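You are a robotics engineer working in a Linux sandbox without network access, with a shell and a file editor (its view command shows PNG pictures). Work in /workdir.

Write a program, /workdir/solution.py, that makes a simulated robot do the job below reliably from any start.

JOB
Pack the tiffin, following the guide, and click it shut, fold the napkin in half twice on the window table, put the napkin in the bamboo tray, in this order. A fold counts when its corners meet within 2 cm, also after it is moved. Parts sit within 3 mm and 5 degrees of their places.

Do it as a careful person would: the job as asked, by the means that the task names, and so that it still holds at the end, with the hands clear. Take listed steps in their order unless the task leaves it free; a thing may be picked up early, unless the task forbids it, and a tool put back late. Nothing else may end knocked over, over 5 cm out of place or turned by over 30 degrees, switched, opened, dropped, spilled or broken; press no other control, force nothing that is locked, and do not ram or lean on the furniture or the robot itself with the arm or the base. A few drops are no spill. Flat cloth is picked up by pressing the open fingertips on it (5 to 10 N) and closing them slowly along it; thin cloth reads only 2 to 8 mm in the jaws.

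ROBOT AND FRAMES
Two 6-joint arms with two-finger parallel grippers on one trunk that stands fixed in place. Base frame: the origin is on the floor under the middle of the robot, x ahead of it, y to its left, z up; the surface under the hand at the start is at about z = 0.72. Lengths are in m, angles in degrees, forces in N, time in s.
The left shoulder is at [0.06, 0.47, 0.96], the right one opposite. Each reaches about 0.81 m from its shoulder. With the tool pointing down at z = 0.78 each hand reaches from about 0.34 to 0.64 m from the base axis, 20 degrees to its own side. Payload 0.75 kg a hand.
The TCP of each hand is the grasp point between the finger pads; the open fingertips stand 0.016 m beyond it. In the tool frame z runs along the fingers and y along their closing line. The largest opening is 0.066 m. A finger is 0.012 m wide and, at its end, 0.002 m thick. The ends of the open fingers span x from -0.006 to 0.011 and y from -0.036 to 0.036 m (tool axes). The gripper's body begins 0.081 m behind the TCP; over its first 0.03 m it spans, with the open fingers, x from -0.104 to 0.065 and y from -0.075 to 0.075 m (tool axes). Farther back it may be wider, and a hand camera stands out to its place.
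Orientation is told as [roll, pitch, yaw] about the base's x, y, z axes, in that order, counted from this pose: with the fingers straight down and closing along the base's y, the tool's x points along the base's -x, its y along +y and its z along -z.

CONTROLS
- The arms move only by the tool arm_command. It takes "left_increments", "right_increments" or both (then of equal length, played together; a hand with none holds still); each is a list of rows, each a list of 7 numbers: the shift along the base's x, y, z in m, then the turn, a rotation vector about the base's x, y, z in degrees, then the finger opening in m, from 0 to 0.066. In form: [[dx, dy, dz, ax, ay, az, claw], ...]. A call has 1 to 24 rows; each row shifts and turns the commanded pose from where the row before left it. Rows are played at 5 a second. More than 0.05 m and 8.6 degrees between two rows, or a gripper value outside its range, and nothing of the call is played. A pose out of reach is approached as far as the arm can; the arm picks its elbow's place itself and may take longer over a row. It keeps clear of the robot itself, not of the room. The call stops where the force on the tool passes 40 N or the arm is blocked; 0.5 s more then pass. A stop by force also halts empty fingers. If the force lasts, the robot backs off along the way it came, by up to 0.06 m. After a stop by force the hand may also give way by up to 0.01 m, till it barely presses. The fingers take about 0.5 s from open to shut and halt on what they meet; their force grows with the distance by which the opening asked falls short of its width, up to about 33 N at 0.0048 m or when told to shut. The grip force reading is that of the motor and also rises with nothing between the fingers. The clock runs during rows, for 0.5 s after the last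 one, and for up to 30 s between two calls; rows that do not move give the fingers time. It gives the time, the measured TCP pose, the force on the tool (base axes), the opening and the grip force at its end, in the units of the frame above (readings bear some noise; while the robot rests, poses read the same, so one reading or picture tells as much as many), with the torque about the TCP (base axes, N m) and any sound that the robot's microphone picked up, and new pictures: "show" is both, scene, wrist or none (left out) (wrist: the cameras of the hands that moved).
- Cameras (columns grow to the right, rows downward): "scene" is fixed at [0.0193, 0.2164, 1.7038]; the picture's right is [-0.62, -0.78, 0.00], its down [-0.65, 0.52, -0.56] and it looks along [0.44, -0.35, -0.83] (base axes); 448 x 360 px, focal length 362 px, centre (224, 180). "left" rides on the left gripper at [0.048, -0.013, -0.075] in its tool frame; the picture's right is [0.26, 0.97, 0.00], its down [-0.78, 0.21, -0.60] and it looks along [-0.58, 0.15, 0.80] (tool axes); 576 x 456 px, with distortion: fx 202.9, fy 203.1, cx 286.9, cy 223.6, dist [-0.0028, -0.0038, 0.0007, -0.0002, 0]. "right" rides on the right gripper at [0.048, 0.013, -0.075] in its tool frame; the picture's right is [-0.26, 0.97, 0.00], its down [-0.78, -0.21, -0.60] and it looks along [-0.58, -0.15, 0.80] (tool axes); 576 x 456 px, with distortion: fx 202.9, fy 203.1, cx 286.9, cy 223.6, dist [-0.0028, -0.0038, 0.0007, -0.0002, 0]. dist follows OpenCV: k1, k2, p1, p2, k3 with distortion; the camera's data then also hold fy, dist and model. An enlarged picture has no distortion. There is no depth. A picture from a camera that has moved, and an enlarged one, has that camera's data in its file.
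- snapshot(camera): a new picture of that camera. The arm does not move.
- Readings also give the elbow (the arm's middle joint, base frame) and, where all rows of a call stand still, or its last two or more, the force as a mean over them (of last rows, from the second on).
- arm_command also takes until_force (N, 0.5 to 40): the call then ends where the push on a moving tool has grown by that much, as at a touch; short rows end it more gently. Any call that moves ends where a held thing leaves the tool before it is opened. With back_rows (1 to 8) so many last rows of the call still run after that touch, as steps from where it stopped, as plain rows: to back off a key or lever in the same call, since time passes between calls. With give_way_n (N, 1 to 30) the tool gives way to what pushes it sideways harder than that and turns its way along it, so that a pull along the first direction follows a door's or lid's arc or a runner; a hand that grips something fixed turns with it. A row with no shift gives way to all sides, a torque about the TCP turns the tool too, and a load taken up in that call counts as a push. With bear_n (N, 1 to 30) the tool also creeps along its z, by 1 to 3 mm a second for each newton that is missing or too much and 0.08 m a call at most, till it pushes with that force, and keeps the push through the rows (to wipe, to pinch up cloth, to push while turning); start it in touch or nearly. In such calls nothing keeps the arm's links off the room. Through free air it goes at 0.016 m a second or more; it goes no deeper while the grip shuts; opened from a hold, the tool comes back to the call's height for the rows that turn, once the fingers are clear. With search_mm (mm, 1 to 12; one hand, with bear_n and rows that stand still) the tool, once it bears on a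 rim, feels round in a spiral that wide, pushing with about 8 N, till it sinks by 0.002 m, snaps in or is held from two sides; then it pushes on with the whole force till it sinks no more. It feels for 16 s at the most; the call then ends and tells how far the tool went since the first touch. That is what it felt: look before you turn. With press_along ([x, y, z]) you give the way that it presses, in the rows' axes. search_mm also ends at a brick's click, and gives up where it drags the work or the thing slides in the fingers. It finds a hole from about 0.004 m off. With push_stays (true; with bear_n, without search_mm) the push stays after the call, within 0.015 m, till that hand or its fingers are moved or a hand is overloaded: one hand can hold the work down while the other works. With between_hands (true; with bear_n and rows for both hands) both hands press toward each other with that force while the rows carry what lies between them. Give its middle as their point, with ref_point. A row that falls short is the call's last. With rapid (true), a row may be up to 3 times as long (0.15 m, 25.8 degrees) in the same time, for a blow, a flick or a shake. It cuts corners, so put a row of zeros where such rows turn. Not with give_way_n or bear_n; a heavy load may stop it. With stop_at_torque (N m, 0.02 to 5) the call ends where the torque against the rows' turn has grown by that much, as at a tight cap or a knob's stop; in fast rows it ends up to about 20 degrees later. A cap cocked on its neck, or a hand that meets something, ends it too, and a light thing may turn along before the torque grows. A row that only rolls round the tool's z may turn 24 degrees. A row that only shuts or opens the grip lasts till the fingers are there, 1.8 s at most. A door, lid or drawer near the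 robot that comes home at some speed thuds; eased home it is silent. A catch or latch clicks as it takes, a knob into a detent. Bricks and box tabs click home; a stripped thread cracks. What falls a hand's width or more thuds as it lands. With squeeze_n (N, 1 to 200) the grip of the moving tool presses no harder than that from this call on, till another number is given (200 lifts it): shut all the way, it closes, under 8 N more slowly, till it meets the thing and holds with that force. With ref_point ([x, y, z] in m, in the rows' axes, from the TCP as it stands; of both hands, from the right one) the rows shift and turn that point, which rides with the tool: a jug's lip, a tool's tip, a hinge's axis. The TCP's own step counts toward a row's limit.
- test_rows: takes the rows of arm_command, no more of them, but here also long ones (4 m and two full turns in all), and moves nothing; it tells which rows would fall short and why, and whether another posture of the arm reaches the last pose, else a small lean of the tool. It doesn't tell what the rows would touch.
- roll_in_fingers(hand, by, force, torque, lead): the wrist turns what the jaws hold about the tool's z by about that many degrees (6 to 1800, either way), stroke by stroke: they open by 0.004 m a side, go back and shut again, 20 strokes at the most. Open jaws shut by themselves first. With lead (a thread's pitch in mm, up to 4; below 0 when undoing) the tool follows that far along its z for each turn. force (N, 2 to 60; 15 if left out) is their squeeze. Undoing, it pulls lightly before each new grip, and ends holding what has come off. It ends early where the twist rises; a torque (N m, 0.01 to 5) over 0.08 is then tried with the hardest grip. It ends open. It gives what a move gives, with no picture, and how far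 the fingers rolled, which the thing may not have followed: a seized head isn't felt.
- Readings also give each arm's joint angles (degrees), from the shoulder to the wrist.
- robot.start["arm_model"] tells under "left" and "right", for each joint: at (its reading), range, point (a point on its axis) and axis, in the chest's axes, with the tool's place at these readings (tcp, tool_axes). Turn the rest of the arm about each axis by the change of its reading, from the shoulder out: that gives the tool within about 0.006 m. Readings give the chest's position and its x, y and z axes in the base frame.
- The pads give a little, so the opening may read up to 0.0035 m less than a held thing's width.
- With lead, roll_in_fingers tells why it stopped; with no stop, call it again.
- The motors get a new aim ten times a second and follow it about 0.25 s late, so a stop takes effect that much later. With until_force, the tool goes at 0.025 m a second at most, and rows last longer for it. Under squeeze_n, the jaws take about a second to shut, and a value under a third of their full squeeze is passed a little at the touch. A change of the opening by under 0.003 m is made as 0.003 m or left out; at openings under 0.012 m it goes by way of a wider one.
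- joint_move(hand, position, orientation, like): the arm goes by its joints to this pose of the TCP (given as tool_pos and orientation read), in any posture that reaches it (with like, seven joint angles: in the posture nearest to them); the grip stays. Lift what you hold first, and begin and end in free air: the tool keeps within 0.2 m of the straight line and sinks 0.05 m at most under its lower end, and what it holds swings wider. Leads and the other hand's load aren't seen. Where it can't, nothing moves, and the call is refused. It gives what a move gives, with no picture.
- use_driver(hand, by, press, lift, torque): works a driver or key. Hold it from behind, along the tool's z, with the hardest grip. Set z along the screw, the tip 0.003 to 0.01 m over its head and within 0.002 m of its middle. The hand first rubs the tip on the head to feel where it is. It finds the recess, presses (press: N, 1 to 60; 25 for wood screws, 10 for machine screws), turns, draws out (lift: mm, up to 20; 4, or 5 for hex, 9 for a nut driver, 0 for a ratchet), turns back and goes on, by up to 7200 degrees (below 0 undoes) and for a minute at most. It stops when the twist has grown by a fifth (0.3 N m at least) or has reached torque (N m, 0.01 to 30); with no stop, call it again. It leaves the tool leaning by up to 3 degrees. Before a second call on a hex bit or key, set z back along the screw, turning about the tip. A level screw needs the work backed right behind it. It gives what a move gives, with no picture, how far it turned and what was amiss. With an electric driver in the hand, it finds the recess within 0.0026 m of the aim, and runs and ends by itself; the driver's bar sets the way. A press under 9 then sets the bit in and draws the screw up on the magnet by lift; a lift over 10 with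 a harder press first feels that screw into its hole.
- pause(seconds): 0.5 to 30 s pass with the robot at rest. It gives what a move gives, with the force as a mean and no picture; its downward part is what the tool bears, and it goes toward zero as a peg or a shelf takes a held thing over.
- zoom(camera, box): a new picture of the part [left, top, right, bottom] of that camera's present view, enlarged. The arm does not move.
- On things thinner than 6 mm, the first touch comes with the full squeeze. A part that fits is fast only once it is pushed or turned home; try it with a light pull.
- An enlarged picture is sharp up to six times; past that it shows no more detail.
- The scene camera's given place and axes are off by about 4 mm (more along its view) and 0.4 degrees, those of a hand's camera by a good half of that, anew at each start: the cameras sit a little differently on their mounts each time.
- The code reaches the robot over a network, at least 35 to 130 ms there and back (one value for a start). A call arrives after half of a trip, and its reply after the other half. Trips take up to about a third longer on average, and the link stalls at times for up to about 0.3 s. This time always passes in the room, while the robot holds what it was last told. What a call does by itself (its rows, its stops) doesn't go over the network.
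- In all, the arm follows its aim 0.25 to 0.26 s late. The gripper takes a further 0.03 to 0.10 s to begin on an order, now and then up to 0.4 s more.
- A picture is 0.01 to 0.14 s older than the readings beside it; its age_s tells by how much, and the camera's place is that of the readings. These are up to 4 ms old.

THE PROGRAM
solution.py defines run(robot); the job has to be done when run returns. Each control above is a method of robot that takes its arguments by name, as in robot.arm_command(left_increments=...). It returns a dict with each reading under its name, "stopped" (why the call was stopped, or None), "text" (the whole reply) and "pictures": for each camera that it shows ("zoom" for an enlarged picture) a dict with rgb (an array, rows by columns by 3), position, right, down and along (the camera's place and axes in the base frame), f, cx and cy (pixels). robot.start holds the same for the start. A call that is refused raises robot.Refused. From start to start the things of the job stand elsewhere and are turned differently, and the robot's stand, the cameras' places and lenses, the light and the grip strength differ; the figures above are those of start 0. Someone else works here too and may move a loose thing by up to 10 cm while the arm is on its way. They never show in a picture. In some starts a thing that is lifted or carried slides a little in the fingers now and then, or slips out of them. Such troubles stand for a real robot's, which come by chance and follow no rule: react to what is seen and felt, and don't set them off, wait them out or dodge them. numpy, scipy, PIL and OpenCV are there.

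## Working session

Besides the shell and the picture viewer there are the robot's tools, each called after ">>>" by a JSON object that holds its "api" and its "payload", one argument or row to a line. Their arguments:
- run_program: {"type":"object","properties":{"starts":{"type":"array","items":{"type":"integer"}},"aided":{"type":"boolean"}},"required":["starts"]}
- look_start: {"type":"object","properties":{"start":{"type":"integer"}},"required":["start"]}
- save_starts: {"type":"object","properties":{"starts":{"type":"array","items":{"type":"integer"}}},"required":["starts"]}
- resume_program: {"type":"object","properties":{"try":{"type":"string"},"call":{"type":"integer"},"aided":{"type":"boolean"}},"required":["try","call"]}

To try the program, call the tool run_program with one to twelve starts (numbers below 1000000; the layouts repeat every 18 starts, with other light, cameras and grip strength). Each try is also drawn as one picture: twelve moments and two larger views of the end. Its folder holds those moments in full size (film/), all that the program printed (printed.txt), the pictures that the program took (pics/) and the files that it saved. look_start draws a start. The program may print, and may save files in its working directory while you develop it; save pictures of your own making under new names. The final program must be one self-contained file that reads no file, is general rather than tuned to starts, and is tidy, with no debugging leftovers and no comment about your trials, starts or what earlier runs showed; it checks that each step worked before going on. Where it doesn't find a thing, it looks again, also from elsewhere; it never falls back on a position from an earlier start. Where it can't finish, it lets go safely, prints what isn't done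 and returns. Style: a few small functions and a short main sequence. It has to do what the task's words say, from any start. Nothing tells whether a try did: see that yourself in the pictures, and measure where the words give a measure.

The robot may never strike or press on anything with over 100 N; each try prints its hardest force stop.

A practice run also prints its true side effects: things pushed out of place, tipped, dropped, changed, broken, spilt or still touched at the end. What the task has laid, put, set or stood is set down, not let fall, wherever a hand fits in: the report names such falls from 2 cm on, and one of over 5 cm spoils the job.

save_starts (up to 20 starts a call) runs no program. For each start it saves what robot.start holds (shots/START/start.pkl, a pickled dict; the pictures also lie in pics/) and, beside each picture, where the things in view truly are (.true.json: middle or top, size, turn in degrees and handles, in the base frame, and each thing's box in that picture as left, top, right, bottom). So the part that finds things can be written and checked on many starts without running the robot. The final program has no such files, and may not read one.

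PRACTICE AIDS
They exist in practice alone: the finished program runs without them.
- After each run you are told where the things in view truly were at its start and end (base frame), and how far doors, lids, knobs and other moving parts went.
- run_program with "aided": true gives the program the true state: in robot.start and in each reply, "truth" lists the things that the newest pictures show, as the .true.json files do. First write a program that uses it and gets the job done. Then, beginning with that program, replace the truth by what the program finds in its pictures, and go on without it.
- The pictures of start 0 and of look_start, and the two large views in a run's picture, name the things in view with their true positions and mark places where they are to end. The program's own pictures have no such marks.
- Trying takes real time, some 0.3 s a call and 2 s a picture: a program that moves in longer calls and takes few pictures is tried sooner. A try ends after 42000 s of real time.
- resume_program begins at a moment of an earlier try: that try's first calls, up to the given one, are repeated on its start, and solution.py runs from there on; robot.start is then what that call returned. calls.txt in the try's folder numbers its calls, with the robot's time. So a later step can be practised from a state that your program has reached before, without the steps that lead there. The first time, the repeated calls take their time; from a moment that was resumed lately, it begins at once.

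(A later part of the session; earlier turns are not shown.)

View /workdir/v/a.png

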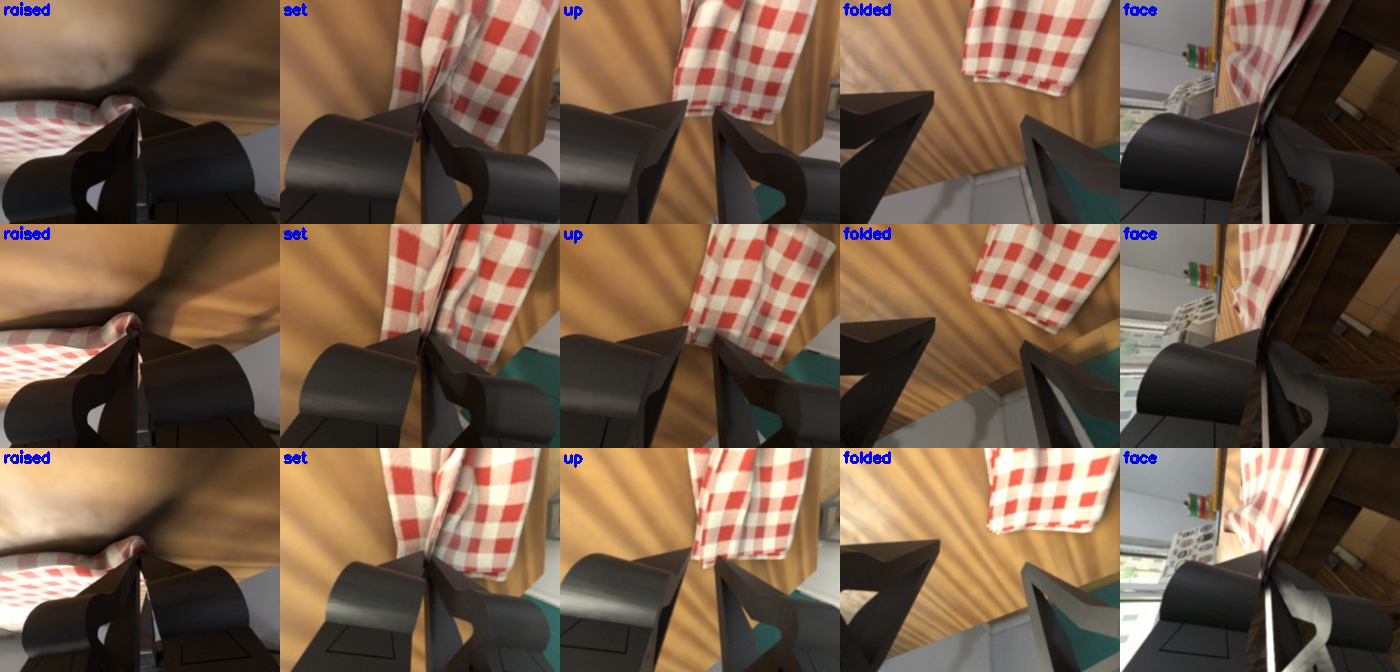

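```bash
cd /workdir && cp src/70_napkin.py old/70_napkin_O.py && python3 - <<'E'
s=open('src/70_napkin.py').read()
s=s.replace('''        self.points = self.plan.xy[self.mask]
''','''        self.points, self.bare = self.plan.xy[self.mask], self.plan.xy[votes < 0]
''')
old=s[s.index('def gathered'):s.index('def carry')]
new='''def good_ridge(arm, red, strict):
    """Whether a pinch has taken up as much cloth as it should; if strict, also whether its ridge runs on to the edge."""
    view = look(arm)
    behind, ahead = (wrap(stripes(view, arm.tip + side * 0.04 * red, red, 0.021) - side * 0.056, CHECKS) for side in (-1, 1))
    notch = np.linalg.norm(Cloth([view], arm.tip, 0.06).bare - (arm.tip + 0.02 * arm.rot[:, 0])[:2], axis=1) < 0.008
    DEBUG("gathered", arm, behind, ahead, notch.sum())
    return arm.width > 0.0008 and abs(ahead - behind) < 0.007 and not (strict and notch.sum() > 16)


'''
s=s.replace(old,new)
s=s.replace('''    for _ in range(3):
        press_astride(aims, red)''','''    for strict in (True, True, False):
        press_astride(aims, red)''')
s=s.replace('if arm.width < 0.0008 or abs(gathered(arm, red) - 0.032) > 0.007}','if not good_ridge(arm, red, strict)}')
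open('src/70_napkin.py','w').write(s)
s=open('t_h.py').read()
s=s.replace("p('<%s%+.0f,%.0f>'%(a[0].side[0],(a[1]+a[2])/2*1e3,(.032+a[2]-a[1])*1e3))","p('<%s%+.0f,%.0f,n%d>'%(a[0].side[0],(a[1]+a[2])/2*1e3,(.032+a[2]-a[1])*1e3,a[3]))").replace("gathered=lambda *a:.032","good_ridge=lambda *a:True")
open('t_h.py','w').write(s)
E
cat > t71.py <<'E'
def run(robot):
    d=resumed(robot,open('/workdir/from.txt').read().strip()); L,R=d.L,d.R
    a=D(-12); box=Box(P(.435,.082,.72),np.array([.258,.26]),a,turn(a*UP).T[:2]); red=box.axes[0]
    if abs(stripes(d.look(R),R.tip+.04*red,red,.021))>.007: red=-red
    try:
        inner=press_astride,pinch_layer; n=[0]
        def pa(*k): n[0]+=1; n[0]>1 and inner[0](*k)
        def pl(*k): n[0]>1 and inner[1](*k); L.opening=R.opening=0
        globals().update(hover=lambda poses,*k:{A:(at(A.pos,p[2]),r) for A,(p,r) in poses.items()},press_astride=pa,pinch_layer=pl)
        first_fold(L,R,box,red)
    except Trouble as e: print('TROUBLE',e)
    finally: d.save()
E
echo 160_start37 > from.txt; echo '[{}]' > var.txt; cat t_common.py t_h.py t71.py > t.py; ./build.sh t.py; sed -n 543,549p runs/160_start37/calls.txt
```

```text
543 627.0 s arm_command
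544 627.0 s snapshot
545 636.2 s arm_command
546 636.3 s snapshot
547 636.3 s snapshot
548 637.8 s arm_command
549 638.5 s arm_command
```

>>> {"api": "resume_program", "payload": {
  "try": "160_start37",
  "call": 547,
  "aided": true
}}

```text
start 37: the program ran to its end; ended at 698 s after 55 calls; force stops 0; side effects: none; picture: runs/161_start37/film.png
truly, at the start (base frame, m): yellow rice tin middle [0.578, -0.411, 0.752], turned -90.0 degrees; roti roll middle [0.342, -0.412, 0.739], turned 0.0 degrees; roti roll middle [0.402, -0.412, 0.739], turned 0.0 degrees; roti roll middle [0.455, -0.423, 0.739], turned 15.0 degrees; laddoo sweet middle [0.549, -0.202, 0.747], turned -90.0 degrees; laddoo sweet middle [0.549, -0.277, 0.747], turned -90.0 degrees; laddoo sweet middle [0.625, -0.17, 0.747], turned -158.0 degrees; laddoo sweet middle [0.641, -0.254, 0.747], turned -134.0 degrees; red tiffin tin middle [0.383, -0.549, 0.752], turned -90.0 degrees; green tiffin tin middle [0.469, -0.675, 0.755], turned -90.0 degrees; tiffin lid middle [0.568, -0.562, 0.744], turned -90.0 degrees; napkin middle [0.452, 0.172, 0.72], its own corners [[0.339, 0.326, 0.721], [0.299, 0.069, 0.721], [0.558, 0.025, 0.721], [0.598, 0.282, 0.722]], 100% lying open; window table top [0.655, -0.4, 0.72], turned -90.0 degrees; tray top [0.415, -0.239, 0.733], turned -90.0 degrees; bamboo tray middle [0.415, -0.239, 0.739], turned -90.0 degrees; blue board middle [0.483, -0.437, 0.724], turned -90.0 degrees
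truly, at the end (base frame, m): yellow rice tin middle [0.587, -0.405, 0.752], turned -90.0 degrees; red tiffin tin middle [0.587, -0.405, 0.792], turned -89.0 degrees; green tiffin tin middle [0.587, -0.405, 0.835], turned -87.0 degrees; tiffin lid middle [0.587, -0.405, 0.871], turned -90.0 degrees; napkin middle [0.413, 0.014, 0.722], its own corners [[0.42, 0.16, 0.722], [0.518, -0.081, 0.721], [0.52, -0.079, 0.721], [0.419, 0.16, 0.723]], 53% lying open; window table top [0.655, -0.4, 0.72], turned -90.0 degrees; tray top [0.415, -0.239, 0.733], turned -90.0 degrees; bamboo tray middle [0.415, -0.239, 0.739], turned -90.0 degrees; blue board middle [0.483, -0.437, 0.724], turned -90.0 degrees
<l-2,33,n37> <r-1,32,n1> l+11 l+2 w 2.0 <l+0,33,n1> hang [-4,-8] 
  F1 [[0,-1],[-1,3]]
```

```bash
cd /workdir && ls runs/160_start52/pics | grep right.png | sed -n 8,14p; python3 -c "
import cv2,numpy as np,glob
f=sorted(glob.glob('runs/160_start52/pics/*right.png'))[8:12]
cv2.imwrite('v/a.png',np.hstack([cv2.resize(cv2.imread(k),(346,274)) for k in f]))"
```

```text
029_right.png
033_right.png
036_right.png
044_right.png
047_right.png
051_right.png
056_right.png
```

View /workdir/v/a.png

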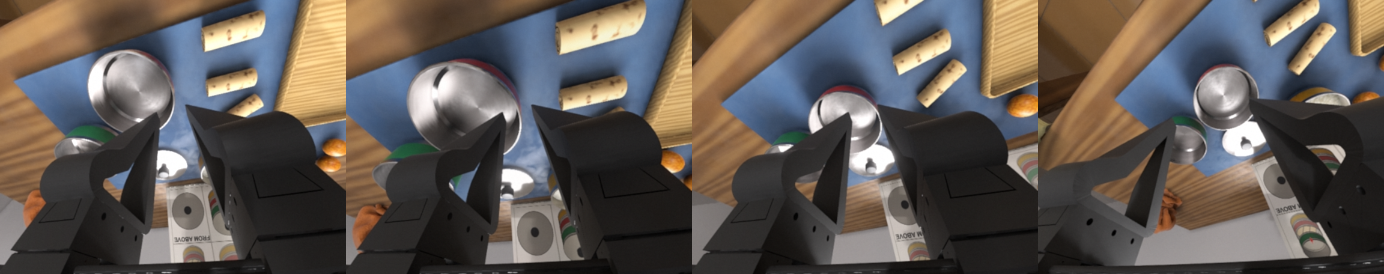

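```bash
cd /workdir; cat t_common.py t_h.py t_tif.py t70.py > t.py; ./build.sh t.py; python3 -m pyflakes solution.py | head
```

```text
python3.13: No module named pyflakes
```

>>> {"api": "run_program", "payload": {
  "starts": [53,54,55,56,57,58,59,60,61,62],
  "aided": true
}}

```text
start 53: the program ran to its end; ended at 951 s after 748 calls; force stops 0; side effects: none; picture: runs/162_start53/film.png
truly, at the start (base frame, m): yellow rice tin middle [0.53, -0.465, 0.752], turned -90.0 degrees; roti roll middle [0.294, -0.465, 0.739], turned 0.0 degrees; roti roll middle [0.354, -0.465, 0.739], turned 0.0 degrees; roti roll middle [0.414, -0.465, 0.739], turned 0.0 degrees; laddoo sweet middle [0.501, -0.255, 0.747], turned -90.0 degrees; laddoo sweet middle [0.497, -0.363, 0.747], turned 170.0 degrees; laddoo sweet middle [0.578, -0.21, 0.747], turned 98.0 degrees; laddoo sweet middle [0.572, -0.277, 0.747], turned 101.0 degrees; red tiffin tin middle [0.335, -0.602, 0.752], turned -90.0 degrees; green tiffin tin middle [0.42, -0.728, 0.755], turned -90.0 degrees; tiffin lid middle [0.52, -0.615, 0.744], turned -90.0 degrees; napkin middle [0.355, 0.082, 0.72], its own corners [[0.226, 0.223, 0.721], [0.214, -0.037, 0.721], [0.477, -0.052, 0.721], [0.488, 0.207, 0.722]], 100% lying open; window table top [0.605, -0.45, 0.72], turned -90.0 degrees; tray top [0.367, -0.292, 0.733], turned -90.0 degrees; bamboo tray middle [0.367, -0.292, 0.739], turned -90.0 degrees; blue board middle [0.435, -0.49, 0.724], turned -90.0 degrees
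truly, at the end (base frame, m): yellow rice tin middle [0.537, -0.466, 0.752], turned -90.0 degrees; red tiffin tin middle [0.537, -0.466, 0.792], turned -86.0 degrees; green tiffin tin middle [0.537, -0.466, 0.835], turned -86.0 degrees; tiffin lid middle [0.537, -0.466, 0.871], turned -90.0 degrees; napkin middle [0.369, -0.281, 0.738], its own corners [[0.305, -0.224, 0.736], [0.309, -0.22, 0.734], [0.311, -0.218, 0.734], [0.307, -0.221, 0.736]], 27% lying open; tray top [0.367, -0.292, 0.733], turned -90.0 degrees; bamboo tray middle [0.367, -0.292, 0.739], turned -90.0 degrees; blue board middle [0.435, -0.49, 0.724], turned -90.0 degrees
re [0,2] snap 23 ro ro ro ro gr [1,0] snap 23 <laddoo 0.99 moved 61> la la la la li [1,-2] snap 23 
TIFFIN t=596 Y[537,-466] re[0,0,40] ro[-1,22]y0 ro[1,-25]y0 ro[0,-1]y0 gr[0,0,83] la[-18,15] la[20,-20] la[-20,-21] la[20,18] li[0,0,119]
box [363,82] -2 [255,258] l+0r-2 w 2.3 2.3 <l+0,34,n0> <r-0,32,n0> hang [-2,-11] 
  F1 [[1,-4],[-1,0]]
box [131,261] table 299 0.5 14 slid [-6,1] face 2.0 [16,16] back [[-1,-3],[-1,1]] end 12 w2.0 far [459,187] -51 d88 far [459,188] -49 d81 far [459,188] -49 d50 moved [1,-3] b19 set [[-16,11,21],[-14,7,21]] up [[-3,9,0],[-1,8,0]] 
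  F2 [[-3,8,0],[-1,7,0]] MAX 9
box [385,181] 130 [130,137] table 298 0.0 9 slid [-9,2] face 3.8 M12 before M9 passed 2.5 M8 tray [-1,-5] 0.90 laid M20 TRAY [[-5,5,2],[-2,3,2]] MAX 9 [2,11,-1] 0.27 t=940
in tray [132,131] [-4,-11]

start 54: the program ran to its end; ended at 862 s after 684 calls; force stops 0; side effects: none; picture: runs/162_start54/film.png
truly, at the start (base frame, m): yellow rice tin middle [0.53, -0.465, 0.752], turned -90.0 degrees; roti roll middle [0.294, -0.465, 0.739], turned 0.0 degrees; roti roll middle [0.437, -0.562, 0.739], turned -176.0 degrees; roti roll middle [0.414, -0.465, 0.739], turned 0.0 degrees; laddoo sweet middle [0.501, -0.255, 0.747], turned -90.0 degrees; laddoo sweet middle [0.496, -0.31, 0.747], turned 172.0 degrees; laddoo sweet middle [0.563, -0.206, 0.747], turned -82.0 degrees; laddoo sweet middle [0.587, -0.339, 0.747], turned 156.0 degrees; red tiffin tin middle [0.335, -0.602, 0.752], turned -90.0 degrees; green tiffin tin middle [0.42, -0.728, 0.755], turned -90.0 degrees; tiffin lid middle [0.52, -0.615, 0.744], turned -90.0 degrees; napkin middle [0.421, 0.065, 0.72], its own corners [[0.334, 0.235, 0.721], [0.253, -0.012, 0.721], [0.502, -0.097, 0.721], [0.582, 0.15, 0.722]], 100% lying open; window table top [0.605, -0.45, 0.72], turned -90.0 degrees; tray top [0.367, -0.292, 0.733], turned -90.0 degrees; blue board middle [0.435, -0.49, 0.724], turned -90.0 degrees; bamboo tray middle [0.367, -0.292, 0.739], turned -90.0 degrees
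truly, at the end (base frame, m): yellow rice tin middle [0.532, -0.462, 0.752], turned -89.0 degrees; red tiffin tin middle [0.532, -0.462, 0.792], turned -86.0 degrees; green tiffin tin middle [0.532, -0.462, 0.835], turned -84.0 degrees; tiffin lid middle [0.532, -0.462, 0.871], turned -90.0 degrees; napkin middle [0.373, -0.291, 0.737], its own corners [[0.308, -0.234, 0.735], [0.317, -0.224, 0.734], [0.317, -0.225, 0.735], [0.316, -0.229, 0.736]], 26% lying open; tray top [0.367, -0.292, 0.733], turned -90.0 degrees; bamboo tray middle [0.367, -0.292, 0.739], turned -90.0 degrees; blue board middle [0.435, -0.49, 0.724], turned -90.0 degrees
re [1,1] snap 16 ro ro ro gr [1,-1] snap 23 la la la la li [-1,0] snap 16 
TIFFIN t=520 Y[532,-462] re[0,0,40] ro[-1,23]y0 ro[-1,0]y1 ro[0,-24]y0 gr[0,0,83] la[-23,17] la[18,-22] la[-20,-20] la[19,18] li[0,0,119]
box [425,63] -18 [255,258] l-3r-0 w 2.4 2.1 <l+0,34,n0> <r-1,33,n0> hang [-1,-11] 
  F1 [[0,-5],[-2,1]]
box [131,260] table 296 0.0 15 slid [-8,3] face 2.1 [15,16] back [[-4,-5],[-2,2]] end 8 w1.8 far [462,190] -52 d95 far [466,184] -57 d90 far [466,183] -57 d49 moved [7,-6] b20 set [[-22,6,19],[-21,1,21]] up [[-11,8,0],[-4,2,1]] 
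  F2 [[-10,9,0],[-4,2,1]] MAX 14
box [389,183] 130 [131,136] table 296 0.0 12 slid [1,2] face 2.7 M16 before M20 passed 2.7 M20 tray [-1,-6] 0.96 laid M14 TRAY [[-10,9,1],[-5,1,2]] MAX 13 [6,1,-2] 0.26 t=852
in tray [131,130] [-8,-1]

start 55: the program ran to its end; ended at 1000 s after 791 calls; force stops 0; side effects: none; picture: runs/162_start55/film.png
truly, at the start (base frame, m): yellow rice tin middle [0.578, -0.412, 0.752], turned -90.0 degrees; roti roll middle [0.342, -0.412, 0.739], turned 0.0 degrees; roti roll middle [0.402, -0.412, 0.739], turned 0.0 degrees; roti roll middle [0.455, -0.423, 0.739], turned 15.0 degrees; laddoo sweet middle [0.549, -0.202, 0.747], turned -90.0 degrees; laddoo sweet middle [0.549, -0.277, 0.747], turned -90.0 degrees; laddoo sweet middle [0.624, -0.171, 0.747], turned -159.0 degrees; laddoo sweet middle [0.641, -0.255, 0.747], turned -134.0 degrees; red tiffin tin middle [0.383, -0.549, 0.752], turned -90.0 degrees; green tiffin tin middle [0.468, -0.675, 0.755], turned -90.0 degrees; tiffin lid middle [0.568, -0.562, 0.744], turned -90.0 degrees; napkin middle [0.452, 0.172, 0.72], its own corners [[0.339, 0.326, 0.721], [0.299, 0.069, 0.721], [0.558, 0.025, 0.721], [0.598, 0.282, 0.722]], 100% lying open; window table top [0.655, -0.4, 0.72], turned -90.0 degrees; tray top [0.415, -0.239, 0.733], turned -90.0 degrees; bamboo tray middle [0.415, -0.239, 0.739], turned -90.0 degrees; blue board middle [0.483, -0.437, 0.724], turned -90.0 degrees
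truly, at the end (base frame, m): yellow rice tin middle [0.581, -0.41, 0.752], turned -90.0 degrees; red tiffin tin middle [0.581, -0.41, 0.792], turned -90.0 degrees; green tiffin tin middle [0.581, -0.41, 0.835], turned -87.0 degrees; tiffin lid middle [0.581, -0.41, 0.871], turned -90.0 degrees; napkin middle [0.42, -0.237, 0.737], its own corners [[0.351, -0.187, 0.735], [0.359, -0.183, 0.733], [0.359, -0.176, 0.734], [0.356, -0.172, 0.736]], 28% lying open; tray top [0.415, -0.239, 0.733], turned -90.0 degrees; bamboo tray middle [0.415, -0.239, 0.739], turned -90.0 degrees; blue board middle [0.483, -0.437, 0.724], turned -90.0 degrees
re [1,2] snap 23 ro ro <roti 0.99 moved 62> <roti 1.00 moved 12> ro gr [-3,0] snap 23 la la la la li <green tin 0.19 moved 0> [-20,-198] li [0,1] snap 16 
TIFFIN t=639 Y[581,-410] re[0,0,40] ro[0,21]y0 ro[-1,-24]y0 ro[0,-1]y0 gr[0,0,83] la[-18,20] la[18,-18] la[-19,-19] la[21,19] li[0,0,119]
box [453,170] -9 [262,255] l+0r-3 w 3.2 2.0 <l+1,33,n0> <r-0,33,n0> hang [-2,-6] 
  F1 [[1,4],[2,2]]
box [134,269] table 350 0.5 11 slid [-8,2] face 2.0 [16,15] back [[2,1],[2,1]] end 2 w2.0 far [480,193] -46 d99 far [480,193] -44 d81 far [481,194] -44 d48 moved [4,1] b19 set [[-12,2,21],[-11,-1,22]] up [[-1,3,2],[9,3,2]] 
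  F2 [[5,2,3],[8,4,2]] MAX 12
box [409,173] 144 [126,138] table 349 1.0 9 slid [1,-3] face 2.8 M13 before M11 passed 2.8 M12 tray [0,-3] 0.94 laid M20 TRAY [[-7,8,1],[8,3,2]] MAX 16 [5,2,-2] 0.28 t=988
in tray [135,130] [-5,0]

start 56: the program ran to its end; ended at 1129 s after 922 calls; force stops 0; side effects: none; picture: runs/162_start56/film.png
truly, at the start (base frame, m): yellow rice tin middle [0.575, -0.418, 0.752], turned -91.0 degrees; roti roll middle [0.344, -0.376, 0.739], turned 93.0 degrees; roti roll middle [0.358, -0.438, 0.739], turned -47.0 degrees; roti roll middle [0.462, -0.429, 0.739], turned -76.0 degrees; laddoo sweet middle [0.642, -0.199, 0.747], turned -9.0 degrees; laddoo sweet middle [0.55, -0.282, 0.747], turned -91.0 degrees; laddoo sweet middle [0.647, -0.094, 0.736], turned -139.0 degrees; laddoo sweet middle [0.645, -0.27, 0.747], turned 7.0 degrees; red tiffin tin middle [0.377, -0.55, 0.752], turned -91.0 degrees; green tiffin tin middle [0.459, -0.678, 0.755], turned -91.0 degrees; tiffin lid middle [0.561, -0.568, 0.744], turned -91.0 degrees; napkin middle [0.445, 0.134, 0.72], its own corners [[0.276, 0.224, 0.721], [0.351, -0.025, 0.721], [0.604, 0.047, 0.721], [0.529, 0.296, 0.722]], 100% lying open; tray top [0.417, -0.241, 0.733], turned -91.0 degrees; bamboo tray middle [0.417, -0.241, 0.739], turned -91.0 degrees; blue board middle [0.48, -0.441, 0.724], turned -91.0 degrees
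truly, at the end (base frame, m): yellow rice tin middle [0.577, -0.412, 0.752], turned -88.0 degrees; red tiffin tin middle [0.577, -0.412, 0.792], turned -87.0 degrees; green tiffin tin middle [0.577, -0.412, 0.835], turned -87.0 degrees; tiffin lid middle [0.577, -0.412, 0.871], turned -91.0 degrees; napkin middle [0.419, -0.241, 0.737], its own corners [[0.356, -0.179, 0.735], [0.369, -0.172, 0.734], [0.368, -0.172, 0.735], [0.365, -0.175, 0.736]], 27% lying open; tray top [0.417, -0.241, 0.733], turned -91.0 degrees; bamboo tray middle [0.417, -0.241, 0.739], turned -91.0 degrees; blue board middle [0.48, -0.44, 0.724], turned -91.0 degrees
re [1,0] snap 23 ro ro ro gr [1,1] snap 23 la <laddoo 1.00 moved 8> la la <laddoo 0.91 moved 24> la la <green tin 0.12 moved 1> la la la li [0,0] snap 16 
TIFFIN t=732 Y[577,-412] re[0,0,40] ro[-1,24]y3 ro[0,-22]y3 ro[0,0]y3 gr[0,0,83] la[20,23] la[27,-20] la[-21,-21]t157 la[-17,21]t67 li[0,0,119]
box [447,135] 16 [259,261] box [429,79] 13 [260,261] hov [[9,0]] l-2r-4 r+0 w 2.3 2.3 <l+1,33,n0> <r-1,33,n0> hang [-2,-8] 
  F1 [[0,-6],[-2,5]]
box [134,270] table 351 0.5 15 slid [-9,5] face 1.9 [10,12] back [[-4,-6],[-1,5]] end -3 w1.9 far [463,182] -50 d95 far [462,182] -49 d81 far [461,183] -49 d47 moved [0,-3] b19 set [[-16,6,18],[-15,4,19]] up [[-6,11,0],[-2,5,1]] 
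  F2 [[-5,10,0],[-3,5,0]] MAX 12
box [382,173] 136 [133,138] table 350 0.0 10 slid [-6,6] face 2.7 M16 before M17 passed 3.4 M17 tray [1,-4] 0.98 laid M15 TRAY [[-7,12,1],[-3,3,2]] MAX 15 [2,0,-2] 0.27 t=1118
in tray [133,130] [-4,0]

start 57: the program ran to its end; ended at 882 s after 702 calls; force stops 0; side effects: none; picture: runs/162_start57/film.png
truly, at the start (base frame, m): yellow rice tin middle [0.53, -0.465, 0.752], turned -90.0 degrees; roti roll middle [0.294, -0.465, 0.739], turned 0.0 degrees; roti roll middle [0.354, -0.465, 0.739], turned 0.0 degrees; roti roll middle [0.426, -0.442, 0.739], turned 148.0 degrees; laddoo sweet middle [0.501, -0.255, 0.747], turned -90.0 degrees; laddoo sweet middle [0.501, -0.33, 0.747], turned -90.0 degrees; laddoo sweet middle [0.593, -0.206, 0.747], turned 36.0 degrees; laddoo sweet middle [0.569, -0.33, 0.747], turned -90.0 degrees; red tiffin tin middle [0.335, -0.602, 0.752], turned -90.0 degrees; green tiffin tin middle [0.42, -0.728, 0.755], turned -90.0 degrees; tiffin lid middle [0.52, -0.615, 0.744], turned -90.0 degrees; napkin middle [0.433, 0.092, 0.72], its own corners [[0.309, 0.237, 0.721], [0.288, -0.022, 0.721], [0.55, -0.046, 0.721], [0.571, 0.213, 0.722]], 100% lying open; tray top [0.367, -0.265, 0.733], turned -88.0 degrees; blue board middle [0.435, -0.49, 0.724], turned -90.0 degrees; bamboo tray middle [0.367, -0.265, 0.739], turned -88.0 degrees
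truly, at the end (base frame, m): yellow rice tin middle [0.537, -0.464, 0.752], turned -89.0 degrees; red tiffin tin middle [0.537, -0.464, 0.792], turned -86.0 degrees; green tiffin tin middle [0.537, -0.464, 0.835], turned -84.0 degrees; tiffin lid middle [0.537, -0.464, 0.871], turned -90.0 degrees; napkin middle [0.363, -0.265, 0.737], its own corners [[0.304, -0.203, 0.735], [0.307, -0.201, 0.734], [0.308, -0.2, 0.734], [0.31, -0.2, 0.736]], 27% lying open; tray top [0.367, -0.265, 0.733], turned -88.0 degrees; bamboo tray middle [0.367, -0.265, 0.739], turned -88.0 degrees; blue board middle [0.435, -0.49, 0.724], turned -90.0 degrees
re [2,1] snap 16 ro ro ro gr [1,1] snap 23 la la la la li [1,-1] snap 16 
TIFFIN t=537 Y[537,-464] re[0,0,40] ro[0,24]y0 ro[0,-25]y0 ro[-1,0]y0 gr[0,0,83] la[-18,20] la[22,-19] la[-18,-20] la[20,18] li[0,0,119]
box [438,94] -5 [260,259] l-2r+1 w 1.9 1.9 <l+0,35,n4> <r-1,31,n0> hang [-2,-7] 
  F1 [[2,-4],[-1,1]]
box [131,261] table 302 0.5 20 slid [-7,0] face 1.9 [19,19] back [[-2,-5],[0,1]] end 9 w2.2 far [470,186] -48 d98 far [472,189] -46 d80 far [472,190] -46 d49 moved [4,3] b19 set [[-14,5,18],[-13,-2,20]] up [[1,3,2],[6,-2,2]] 
  F2 [[0,5,0],[5,0,1]] MAX 8
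box [403,161] 159 [126,138] table 301 0.5 17 slid [1,-1] face 2.6 M11 before M10 passed 3.1 M10 tray [0,0] 0.82 laid M11 TRAY [[-2,4,1],[0,-3,2]] MAX 7 [-4,0,-2] 0.27 t=871
in tray [131,130] [2,0]

start 58: the program ran to its end; ended at 964 s after 721 calls; force stops 0; side effects: none; picture: runs/162_start58/film.png
truly, at the start (base frame, m): yellow rice tin middle [0.528, -0.429, 0.752], turned -90.0 degrees; roti roll middle [0.309, -0.409, 0.739], turned 97.0 degrees; roti roll middle [0.431, -0.532, 0.739], turned -172.0 degrees; roti roll middle [0.412, -0.43, 0.739], turned 0.0 degrees; laddoo sweet middle [0.498, -0.22, 0.747], turned -90.0 degrees; laddoo sweet middle [0.498, -0.295, 0.747], turned -90.0 degrees; laddoo sweet middle [0.593, -0.217, 0.747], turned 163.0 degrees; laddoo sweet middle [0.593, -0.297, 0.747], turned -177.0 degrees; red tiffin tin middle [0.333, -0.567, 0.752], turned -90.0 degrees; green tiffin tin middle [0.419, -0.693, 0.755], turned -90.0 degrees; tiffin lid middle [0.518, -0.579, 0.744], turned -90.0 degrees; napkin middle [0.361, 0.124, 0.72], its own corners [[0.215, 0.247, 0.721], [0.236, -0.013, 0.721], [0.498, 0.005, 0.721], [0.477, 0.264, 0.722]], 100% lying open; window table top [0.605, -0.45, 0.72], turned -90.0 degrees; tray top [0.364, -0.257, 0.733], turned -90.0 degrees; bamboo tray middle [0.364, -0.257, 0.739], turned -90.0 degrees; blue board middle [0.433, -0.455, 0.724], turned -90.0 degrees
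truly, at the end (base frame, m): yellow rice tin middle [0.535, -0.429, 0.752], turned -92.0 degrees; red tiffin tin middle [0.535, -0.429, 0.792], turned -91.0 degrees; green tiffin tin middle [0.535, -0.429, 0.835], turned -90.0 degrees; tiffin lid middle [0.535, -0.429, 0.871], turned -90.0 degrees; napkin middle [0.362, -0.268, 0.74], its own corners [[0.293, -0.383, 0.73], [0.315, -0.175, 0.734], [0.316, -0.175, 0.735], [0.306, -0.2, 0.736]], 37% lying open; window table top [0.605, -0.45, 0.72], turned -90.0 degrees; tray top [0.364, -0.257, 0.733], turned -90.0 degrees; bamboo tray middle [0.364, -0.257, 0.739], turned -90.0 degrees; blue board middle [0.433, -0.455, 0.724], turned -90.0 degrees
re [0,1] snap 23 ro ro ro <green tin 0.72 moved 72> gr [2,1] snap 23 la la la la li [-1,0] snap 23 
TIFFIN t=571 Y[535,-429] re[0,0,40] ro[-1,23]y-2 ro[0,0]y-2 ro[0,-22]y-2 gr[0,0,83] la[-20,17]t1 la[19,-23] la[-19,-23] la[17,15] li[0,0,119]
box [365,126] 4 [253,254] l+1r+0 w 2.0 2.0 <l-0,35,n3> <r-1,32,n0> hang [-1,-7] 
  F1 [[0,-2],[-1,3]]
box [131,260] table 301 0.5 14 slid [-12,0] face 2.0 [14,15] back [[-2,-3],[0,2]] end 8 w1.5 far [470,181] -45 d101 far [490,212] -36 d78 far [491,213] -36 d49 napkin: the right arm cannot reach [0.425 0.143 0.744]; trying again
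  !! t=807.1 ['stopped in row 3 (left hand): the force on the tool changed by as much as was asked; the commanded pose now li']
box [144,134] box [140,136] table 300 0.5 10 slid [2,3] face 2.9 [32,8,11,22] before M235 passed 2.0 M231 passed 2.2 M230 tray [-2,-5] 0.80 laid M197 TRAY [[-208,25,-4],[-25,10,2]] MAX 209 [-2,-11,1] 0.37 t=953
in tray [132,191] [-5,14]
TROUBLE the napkin does not lie folded in the tray

start 59: the program ran to its end; ended at 920 s after 737 calls; force stops 0; side effects: none; picture: runs/162_start59/film.png
truly, at the start (base frame, m): yellow rice tin middle [0.549, -0.444, 0.752], turned -105.0 degrees; roti roll middle [0.294, -0.465, 0.739], turned 0.0 degrees; roti roll middle [0.353, -0.445, 0.739], turned -95.0 degrees; roti roll middle [0.414, -0.465, 0.739], turned 0.0 degrees; laddoo sweet middle [0.514, -0.217, 0.747], turned 164.0 degrees; laddoo sweet middle [0.501, -0.33, 0.747], turned -90.0 degrees; laddoo sweet middle [0.569, -0.255, 0.747], turned -90.0 degrees; laddoo sweet middle [0.599, -0.312, 0.747], turned -76.0 degrees; red tiffin tin middle [0.335, -0.602, 0.752], turned -90.0 degrees; green tiffin tin middle [0.42, -0.728, 0.755], turned -90.0 degrees; tiffin lid middle [0.52, -0.615, 0.744], turned -90.0 degrees; napkin middle [0.371, 0.098, 0.72], its own corners [[0.254, 0.249, 0.721], [0.221, -0.009, 0.721], [0.481, -0.046, 0.721], [0.514, 0.212, 0.722]], 100% lying open; tray top [0.367, -0.292, 0.733], turned -90.0 degrees; bamboo tray middle [0.367, -0.292, 0.739], turned -90.0 degrees; blue board middle [0.435, -0.49, 0.724], turned -90.0 degrees
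truly, at the end (base frame, m): yellow rice tin middle [0.551, -0.445, 0.752], turned -104.0 degrees; red tiffin tin middle [0.551, -0.445, 0.792], turned -89.0 degrees; green tiffin tin middle [0.551, -0.445, 0.835], turned -90.0 degrees; tiffin lid middle [0.551, -0.445, 0.871], turned -90.0 degrees; napkin middle [0.374, -0.286, 0.737], its own corners [[0.308, -0.23, 0.734], [0.32, -0.218, 0.734], [0.32, -0.221, 0.735], [0.314, -0.225, 0.737]], 28% lying open; tray top [0.367, -0.292, 0.733], turned -90.0 degrees; bamboo tray middle [0.367, -0.292, 0.739], turned -90.0 degrees; blue board middle [0.435, -0.49, 0.724], turned -90.0 degrees
re [1,-3] snap 16 ro ro ro gr [1,0] snap 23 la la la la li [0,0] snap 23 
TIFFIN t=568 Y[551,-445] re[0,0,40] ro[-1,26]y0 ro[-2,-22]y0 ro[0,0]y0 gr[0,0,83] la[-18,18] la[19,-20] la[20,20] la[-19,-20] li[0,0,119]
box [376,101] -8 [259,257] l-0r-0 w 2.8 2.0 <l-0,34,n0> <r-1,34,n0> hang [-2,-10] 
  F1 [[-1,-6],[-3,3]]
box [133,261] table 299 0.0 10 slid [-8,4] face 2.0 [14,16] back [[-3,-4],[-1,4]] end 8 w2.0 far [453,179] -55 d88 far [453,178] -56 d83 far [454,180] -56 d48 moved [4,-6] b19 set [[-20,13,14],[-20,9,15]] up [[-11,9,0],[-7,6,0]] 
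  F2 [[-12,8,0],[-8,5,0]] MAX 15
box [377,168] 135 [134,138] table 299 0.0 10 slid [-4,5] face 2.8 M17 before M19 passed 3.2 M20 tray [-1,-5] 0.87 laid M16 TRAY [[-11,12,0],[-6,6,3]] MAX 17 [7,6,-2] 0.28 t=909
in tray [133,129] [-8,-6]

start 60: the program ran to its end; ended at 904 s after 729 calls; force stops 0; side effects: none; picture: runs/162_start60/film.png
truly, at the start (base frame, m): yellow rice tin middle [0.53, -0.465, 0.752], turned -90.0 degrees; roti roll middle [0.302, -0.484, 0.739], turned -146.0 degrees; roti roll middle [0.354, -0.465, 0.739], turned 0.0 degrees; roti roll middle [0.414, -0.465, 0.739], turned 0.0 degrees; laddoo sweet middle [0.501, -0.255, 0.747], turned -90.0 degrees; laddoo sweet middle [0.501, -0.33, 0.747], turned -90.0 degrees; laddoo sweet middle [0.569, -0.255, 0.747], turned -90.0 degrees; laddoo sweet middle [0.569, -0.33, 0.747], turned -90.0 degrees; red tiffin tin middle [0.335, -0.602, 0.752], turned -90.0 degrees; green tiffin tin middle [0.42, -0.728, 0.755], turned -90.0 degrees; tiffin lid middle [0.52, -0.615, 0.744], turned -90.0 degrees; napkin middle [0.429, 0.079, 0.72], its own corners [[0.319, 0.235, 0.721], [0.274, -0.021, 0.721], [0.532, -0.07, 0.721], [0.577, 0.186, 0.722]], 100% lying open; tray top [0.367, -0.292, 0.733], turned -90.0 degrees; bamboo tray middle [0.367, -0.292, 0.739], turned -90.0 degrees; blue board middle [0.435, -0.49, 0.724], turned -90.0 degrees
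truly, at the end (base frame, m): yellow rice tin middle [0.534, -0.464, 0.752], turned -91.0 degrees; red tiffin tin middle [0.534, -0.464, 0.792], turned -91.0 degrees; green tiffin tin middle [0.534, -0.464, 0.835], turned -89.0 degrees; tiffin lid middle [0.534, -0.464, 0.871], turned -90.0 degrees; napkin middle [0.366, -0.296, 0.737], its own corners [[0.306, -0.233, 0.736], [0.3, -0.244, 0.734], [0.299, -0.248, 0.735], [0.315, -0.223, 0.734]], 27% lying open; tray top [0.367, -0.292, 0.733], turned -90.0 degrees; bamboo tray middle [0.367, -0.292, 0.739], turned -90.0 degrees; blue board middle [0.435, -0.49, 0.724], turned -90.0 degrees
re [2,-1] snap 16 ro ro ro gr [0,0] snap 23 la la la la li [1,-1] snap 23 
TIFFIN t=538 Y[534,-464] re[0,0,40] ro[1,24]y-2 ro[-2,-22]y-2 ro[1,1]y-2 gr[0,0,83] la[-18,21] la[18,-17] la[-20,-15] la[21,21] li[0,0,119]
box [432,81] -10 [255,258] l+1r+2 w 1.8 1.5 <l-0,36,n0> <r+0,34,n0> hang [-3,-7] 
  F1 [[-1,-4],[-2,3]]
box [131,260] table 300 0.0 27 slid [-4,4] face 2.1 [14,16] back [[-4,-3],[-1,4]] end -3 w3.0 end -2 w2.1 far [438,177] -53 d76 far [437,177] -53 d80 far [438,179] -53 d48 moved [5,-2] b19 set [[-19,3,19],[-16,-3,21]] up [[15,-5,7],[25,-10,-1]] 
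  F2 [[17,-4,3],[28,-10,-1]] MAX 30
box [363,167] 136 [127,132] table 300 0.0 20 slid [8,3] face 3.3 M32 before M29 passed 3.0 M29 tray [-1,-5] 0.94 laid M28 TRAY [[13,-7,2],[23,-16,0]] MAX 30 [-1,-4,-2] 0.27 t=894
in tray [131,130] [-1,4]

start 61: the program ran to its end; ended at 1080 s after 826 calls; force stops 0; side effects: none; picture: runs/162_start61/film.png
truly, at the start (base frame, m): yellow rice tin middle [0.525, -0.463, 0.752], turned -90.0 degrees; roti roll middle [0.289, -0.462, 0.739], turned 0.0 degrees; roti roll middle [0.339, -0.478, 0.739], turned -157.0 degrees; roti roll middle [0.409, -0.463, 0.739], turned 0.0 degrees; laddoo sweet middle [0.497, -0.253, 0.747], turned -90.0 degrees; laddoo sweet middle [0.497, -0.328, 0.747], turned -90.0 degrees; laddoo sweet middle [0.565, -0.253, 0.747], turned -90.0 degrees; laddoo sweet middle [0.565, -0.328, 0.747], turned -90.0 degrees; red tiffin tin middle [0.329, -0.599, 0.752], turned -90.0 degrees; green tiffin tin middle [0.413, -0.726, 0.755], turned -90.0 degrees; tiffin lid middle [0.514, -0.613, 0.744], turned -90.0 degrees; napkin middle [0.403, 0.103, 0.72], its own corners [[0.306, 0.267, 0.721], [0.24, 0.015, 0.721], [0.494, -0.054, 0.721], [0.559, 0.198, 0.722]], 100% lying open; window table top [0.605, -0.45, 0.72], turned -90.0 degrees; tray top [0.363, -0.289, 0.733], turned -90.0 degrees; blue board middle [0.43, -0.488, 0.724], turned -90.0 degrees; bamboo tray middle [0.363, -0.289, 0.739], turned -90.0 degrees
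truly, at the end (base frame, m): yellow rice tin middle [0.525, -0.461, 0.752], turned -91.0 degrees; red tiffin tin middle [0.525, -0.461, 0.792], turned -90.0 degrees; green tiffin tin middle [0.525, -0.461, 0.835], turned -89.0 degrees; tiffin lid middle [0.525, -0.461, 0.871], turned -90.0 degrees; napkin middle [0.341, 0.186, 0.725], its own corners [[0.41, 0.174, 0.726], [0.434, 0.177, 0.721], [0.423, 0.148, 0.721], [0.415, 0.173, 0.722]], 28% lying open; window table top [0.605, -0.45, 0.72], turned -90.0 degrees; tray top [0.363, -0.289, 0.733], turned -90.0 degrees; bamboo tray middle [0.363, -0.289, 0.739], turned -90.0 degrees; blue board middle [0.43, -0.488, 0.724], turned -90.0 degrees
re [0,0] snap 16 ro ro ro gr [1,0] snap 16 la la la la li [0,0] snap 16 
TIFFIN t=549 Y[525,-461] re[0,0,40] ro[0,24]y0 ro[-2,-21]y0 ro[-1,1]y0 gr[0,0,83] la[-19,20] la[21,-21] la[-22,-17] la[20,21] li[0,0,119]
box [413,101] -14 [261,258] l-2r-0 w 1.9 2.2 <l+0,34,n62> <r+0,33,n2> l+9 l+5 l-6 l+14 w 2.2 <l+6,47,n91> l-12 l+0 w 2.9 <l-6,45,n7> napkin: the napkin is not in the fingers; trying again
  !! t=720.9 ['stopped in row 1 (right hand): the force on the tool changed by as much as was asked; the commanded pose now l']
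box [404,106] -8 [246,254] l-5r-2 l+4 l+1 w 1.9 2.2 <l+1,33,n23> <r+0,27,n0> l+8 l-0 w 1.7 <l+1,33,n28> l+9 l-1 w 1.9 <l+2,35,n97> hang [-28,-10] 
  F1 [[-5,51],[11,-25]]
box [126,251] table 298 0.0 17 slid [-15,5] face 1.9 [18,13] back [[19,25],[-2,-28]] end -2 w2.4 far [439,175] -69 d74 napkin: the right arm cannot reach [0.334 0.216 0.807]; trying again
TROUBLE stop
  !! t=1052.0 ['stopped in row 4 (left hand): the force on the tool changed by as much as was asked; the commanded pose now li']
  !! t=1063.0 ['stopped in row 3 (right hand): the force on the tool changed by as much as was asked; the commanded pose now l']

start 62: the program ran to its end; ended at 884 s after 704 calls; force stops 0; side effects: none; picture: runs/162_start62/film.png
truly, at the start (base frame, m): yellow rice tin middle [0.53, -0.465, 0.752], turned -90.0 degrees; roti roll middle [0.286, -0.484, 0.739], turned 3.0 degrees; roti roll middle [0.354, -0.465, 0.739], turned 0.0 degrees; roti roll middle [0.414, -0.465, 0.739], turned 0.0 degrees; laddoo sweet middle [0.456, -0.22, 0.747], turned -20.0 degrees; laddoo sweet middle [0.501, -0.33, 0.747], turned -90.0 degrees; laddoo sweet middle [0.566, -0.212, 0.747], turned 37.0 degrees; laddoo sweet middle [0.534, -0.274, 0.747], turned 173.0 degrees; red tiffin tin middle [0.335, -0.602, 0.752], turned -90.0 degrees; green tiffin tin middle [0.42, -0.728, 0.755], turned -90.0 degrees; tiffin lid middle [0.52, -0.615, 0.744], turned -90.0 degrees; napkin middle [0.398, 0.098, 0.72], its own corners [[0.26, 0.229, 0.721], [0.266, -0.031, 0.721], [0.529, -0.029, 0.721], [0.523, 0.231, 0.722]], 100% lying open; tray top [0.314, -0.304, 0.733], turned -88.0 degrees; bamboo tray middle [0.314, -0.304, 0.739], turned -88.0 degrees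; blue board middle [0.435, -0.49, 0.724], turned -90.0 degrees
truly, at the end (base frame, m): yellow rice tin middle [0.536, -0.463, 0.752], turned -90.0 degrees; red tiffin tin middle [0.536, -0.463, 0.792], turned -87.0 degrees; green tiffin tin middle [0.536, -0.463, 0.835], turned -87.0 degrees; tiffin lid middle [0.536, -0.463, 0.871], turned -90.0 degrees; napkin middle [0.316, -0.293, 0.738], its own corners [[0.258, -0.226, 0.734], [0.255, -0.241, 0.734], [0.254, -0.24, 0.735], [0.26, -0.218, 0.734]], 27% lying open; tray top [0.314, -0.304, 0.733], turned -88.0 degrees; bamboo tray middle [0.314, -0.304, 0.739], turned -88.0 degrees; blue board middle [0.435, -0.49, 0.724], turned -90.0 degrees
re [1,3] snap 23 ro ro ro gr [-1,0] snap 23 la la la la li [1,-1] snap 23 
TIFFIN t=535 Y[536,-463] re[0,0,40] ro[0,26]y2 ro[-1,-21]y1 ro[0,3]y2 gr[0,0,83] la[-21,20] la[19,-18] la[-20,-18] la[20,21] li[0,0,119]
box [410,94] 1 [260,259] l-2r-0 w 2.1 2.1 <l-1,33,n7> <r-0,34,n0> hang [-1,-6] 
  F1 [[1,-1],[-1,7]]
box [133,261] table 296 0.0 12 slid [-3,5] face 1.8 [16,16] back [[0,-2],[3,5]] end 18 w2.1 far [457,198] -45 d87 far [456,197] -46 d79 far [455,198] -46 d49 moved [6,-1] b19 set [[-14,-3,23],[-14,-4,22]] up [[12,-2,0],[24,-4,-1]] 
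  F2 [[21,-2,0],[25,-2,-1]] MAX 26
box [387,175] 139 [129,136] table 296 0.0 9 slid [3,0] face 4.2 M27 before M25 passed 2.4 M25 passed 2.4 M25 tray [0,-5] 0.91 laid M27 TRAY [[14,-4,0],[22,-6,0]] MAX 24 [2,11,-1] 0.27 t=873
in tray [132,129] [-2,-12]
```

```bash
cd /workdir
python3 an44.py 162; python3 an46.py 162 >/dev/null; python3 -c "
import cv2,numpy as np
r=[]
for f,k in (('162_start60',3),('162_start62',2),('162_start58',1)):
    a=cv2.imread('runs/%s/m.png'%f); t=np.hstack([a[i*224:(i+1)*224] for i in range(len(a)//224)]); r.append(t[:,280*k:280*(k+4)])
cv2.imwrite('v/b.png',np.vstack(r))"; python3 an42.py 162_start61 "[4,6,8,9,10,11,12,14]" | sed -n 5,16p
```

```text
4 left [434. 200. 722.] 34.8 off mid -1 len 260 0.722
5 right [381.   6. 721.] 34.8 off mid -5 len 260 0.722
6 left [435. 199. 722.] 1.9 off mid 0 len 227 0.738
7 right [381.   7. 721.] 2.2 off mid -4 len 230 0.738
8 left [434. 200. 722.] 34.8 off mid 8 len 258 0.734
9 left [430. 201. 722.] 34.8 off mid 4 len 253 0.734
10 left [424. 205. 722.] 34.6 off mid -0 len 250 0.735
11 left [429. 202. 722.] 34.6 off mid 7 len 248 0.735
12 left [430. 201. 722.] 2.2 off mid 5 len 210 0.74
13 left [435. 202. 722.] 34.8 off mid 14 len 252 0.734
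14 left [444. 198. 722.] 34.6 off mid 24 len 251 0.734
15 left [444. 198. 722.] 2.9 off mid 20 len 215 0.734Traceback (most recent call last):
  File "/workdir/an44.py", line 8, in <module>
    st=pickle.load(open(run+'/state.pkl','rb')); L=st['log']; k=[i for i,e in enumerate(L) if e['tag']=='set'][0]; f=[i for i,e in enumerate(L) if e['tag']=='face'][0]; g=[i for i,e in enumerate(L) if e['tag']=='folded'][0]
                                                                ~~~~~~~~~~~~~~~~~~~~~~~~~~~~~~~~~~~~~~~~~~~~~~^^^
IndexError: list index out of range
```

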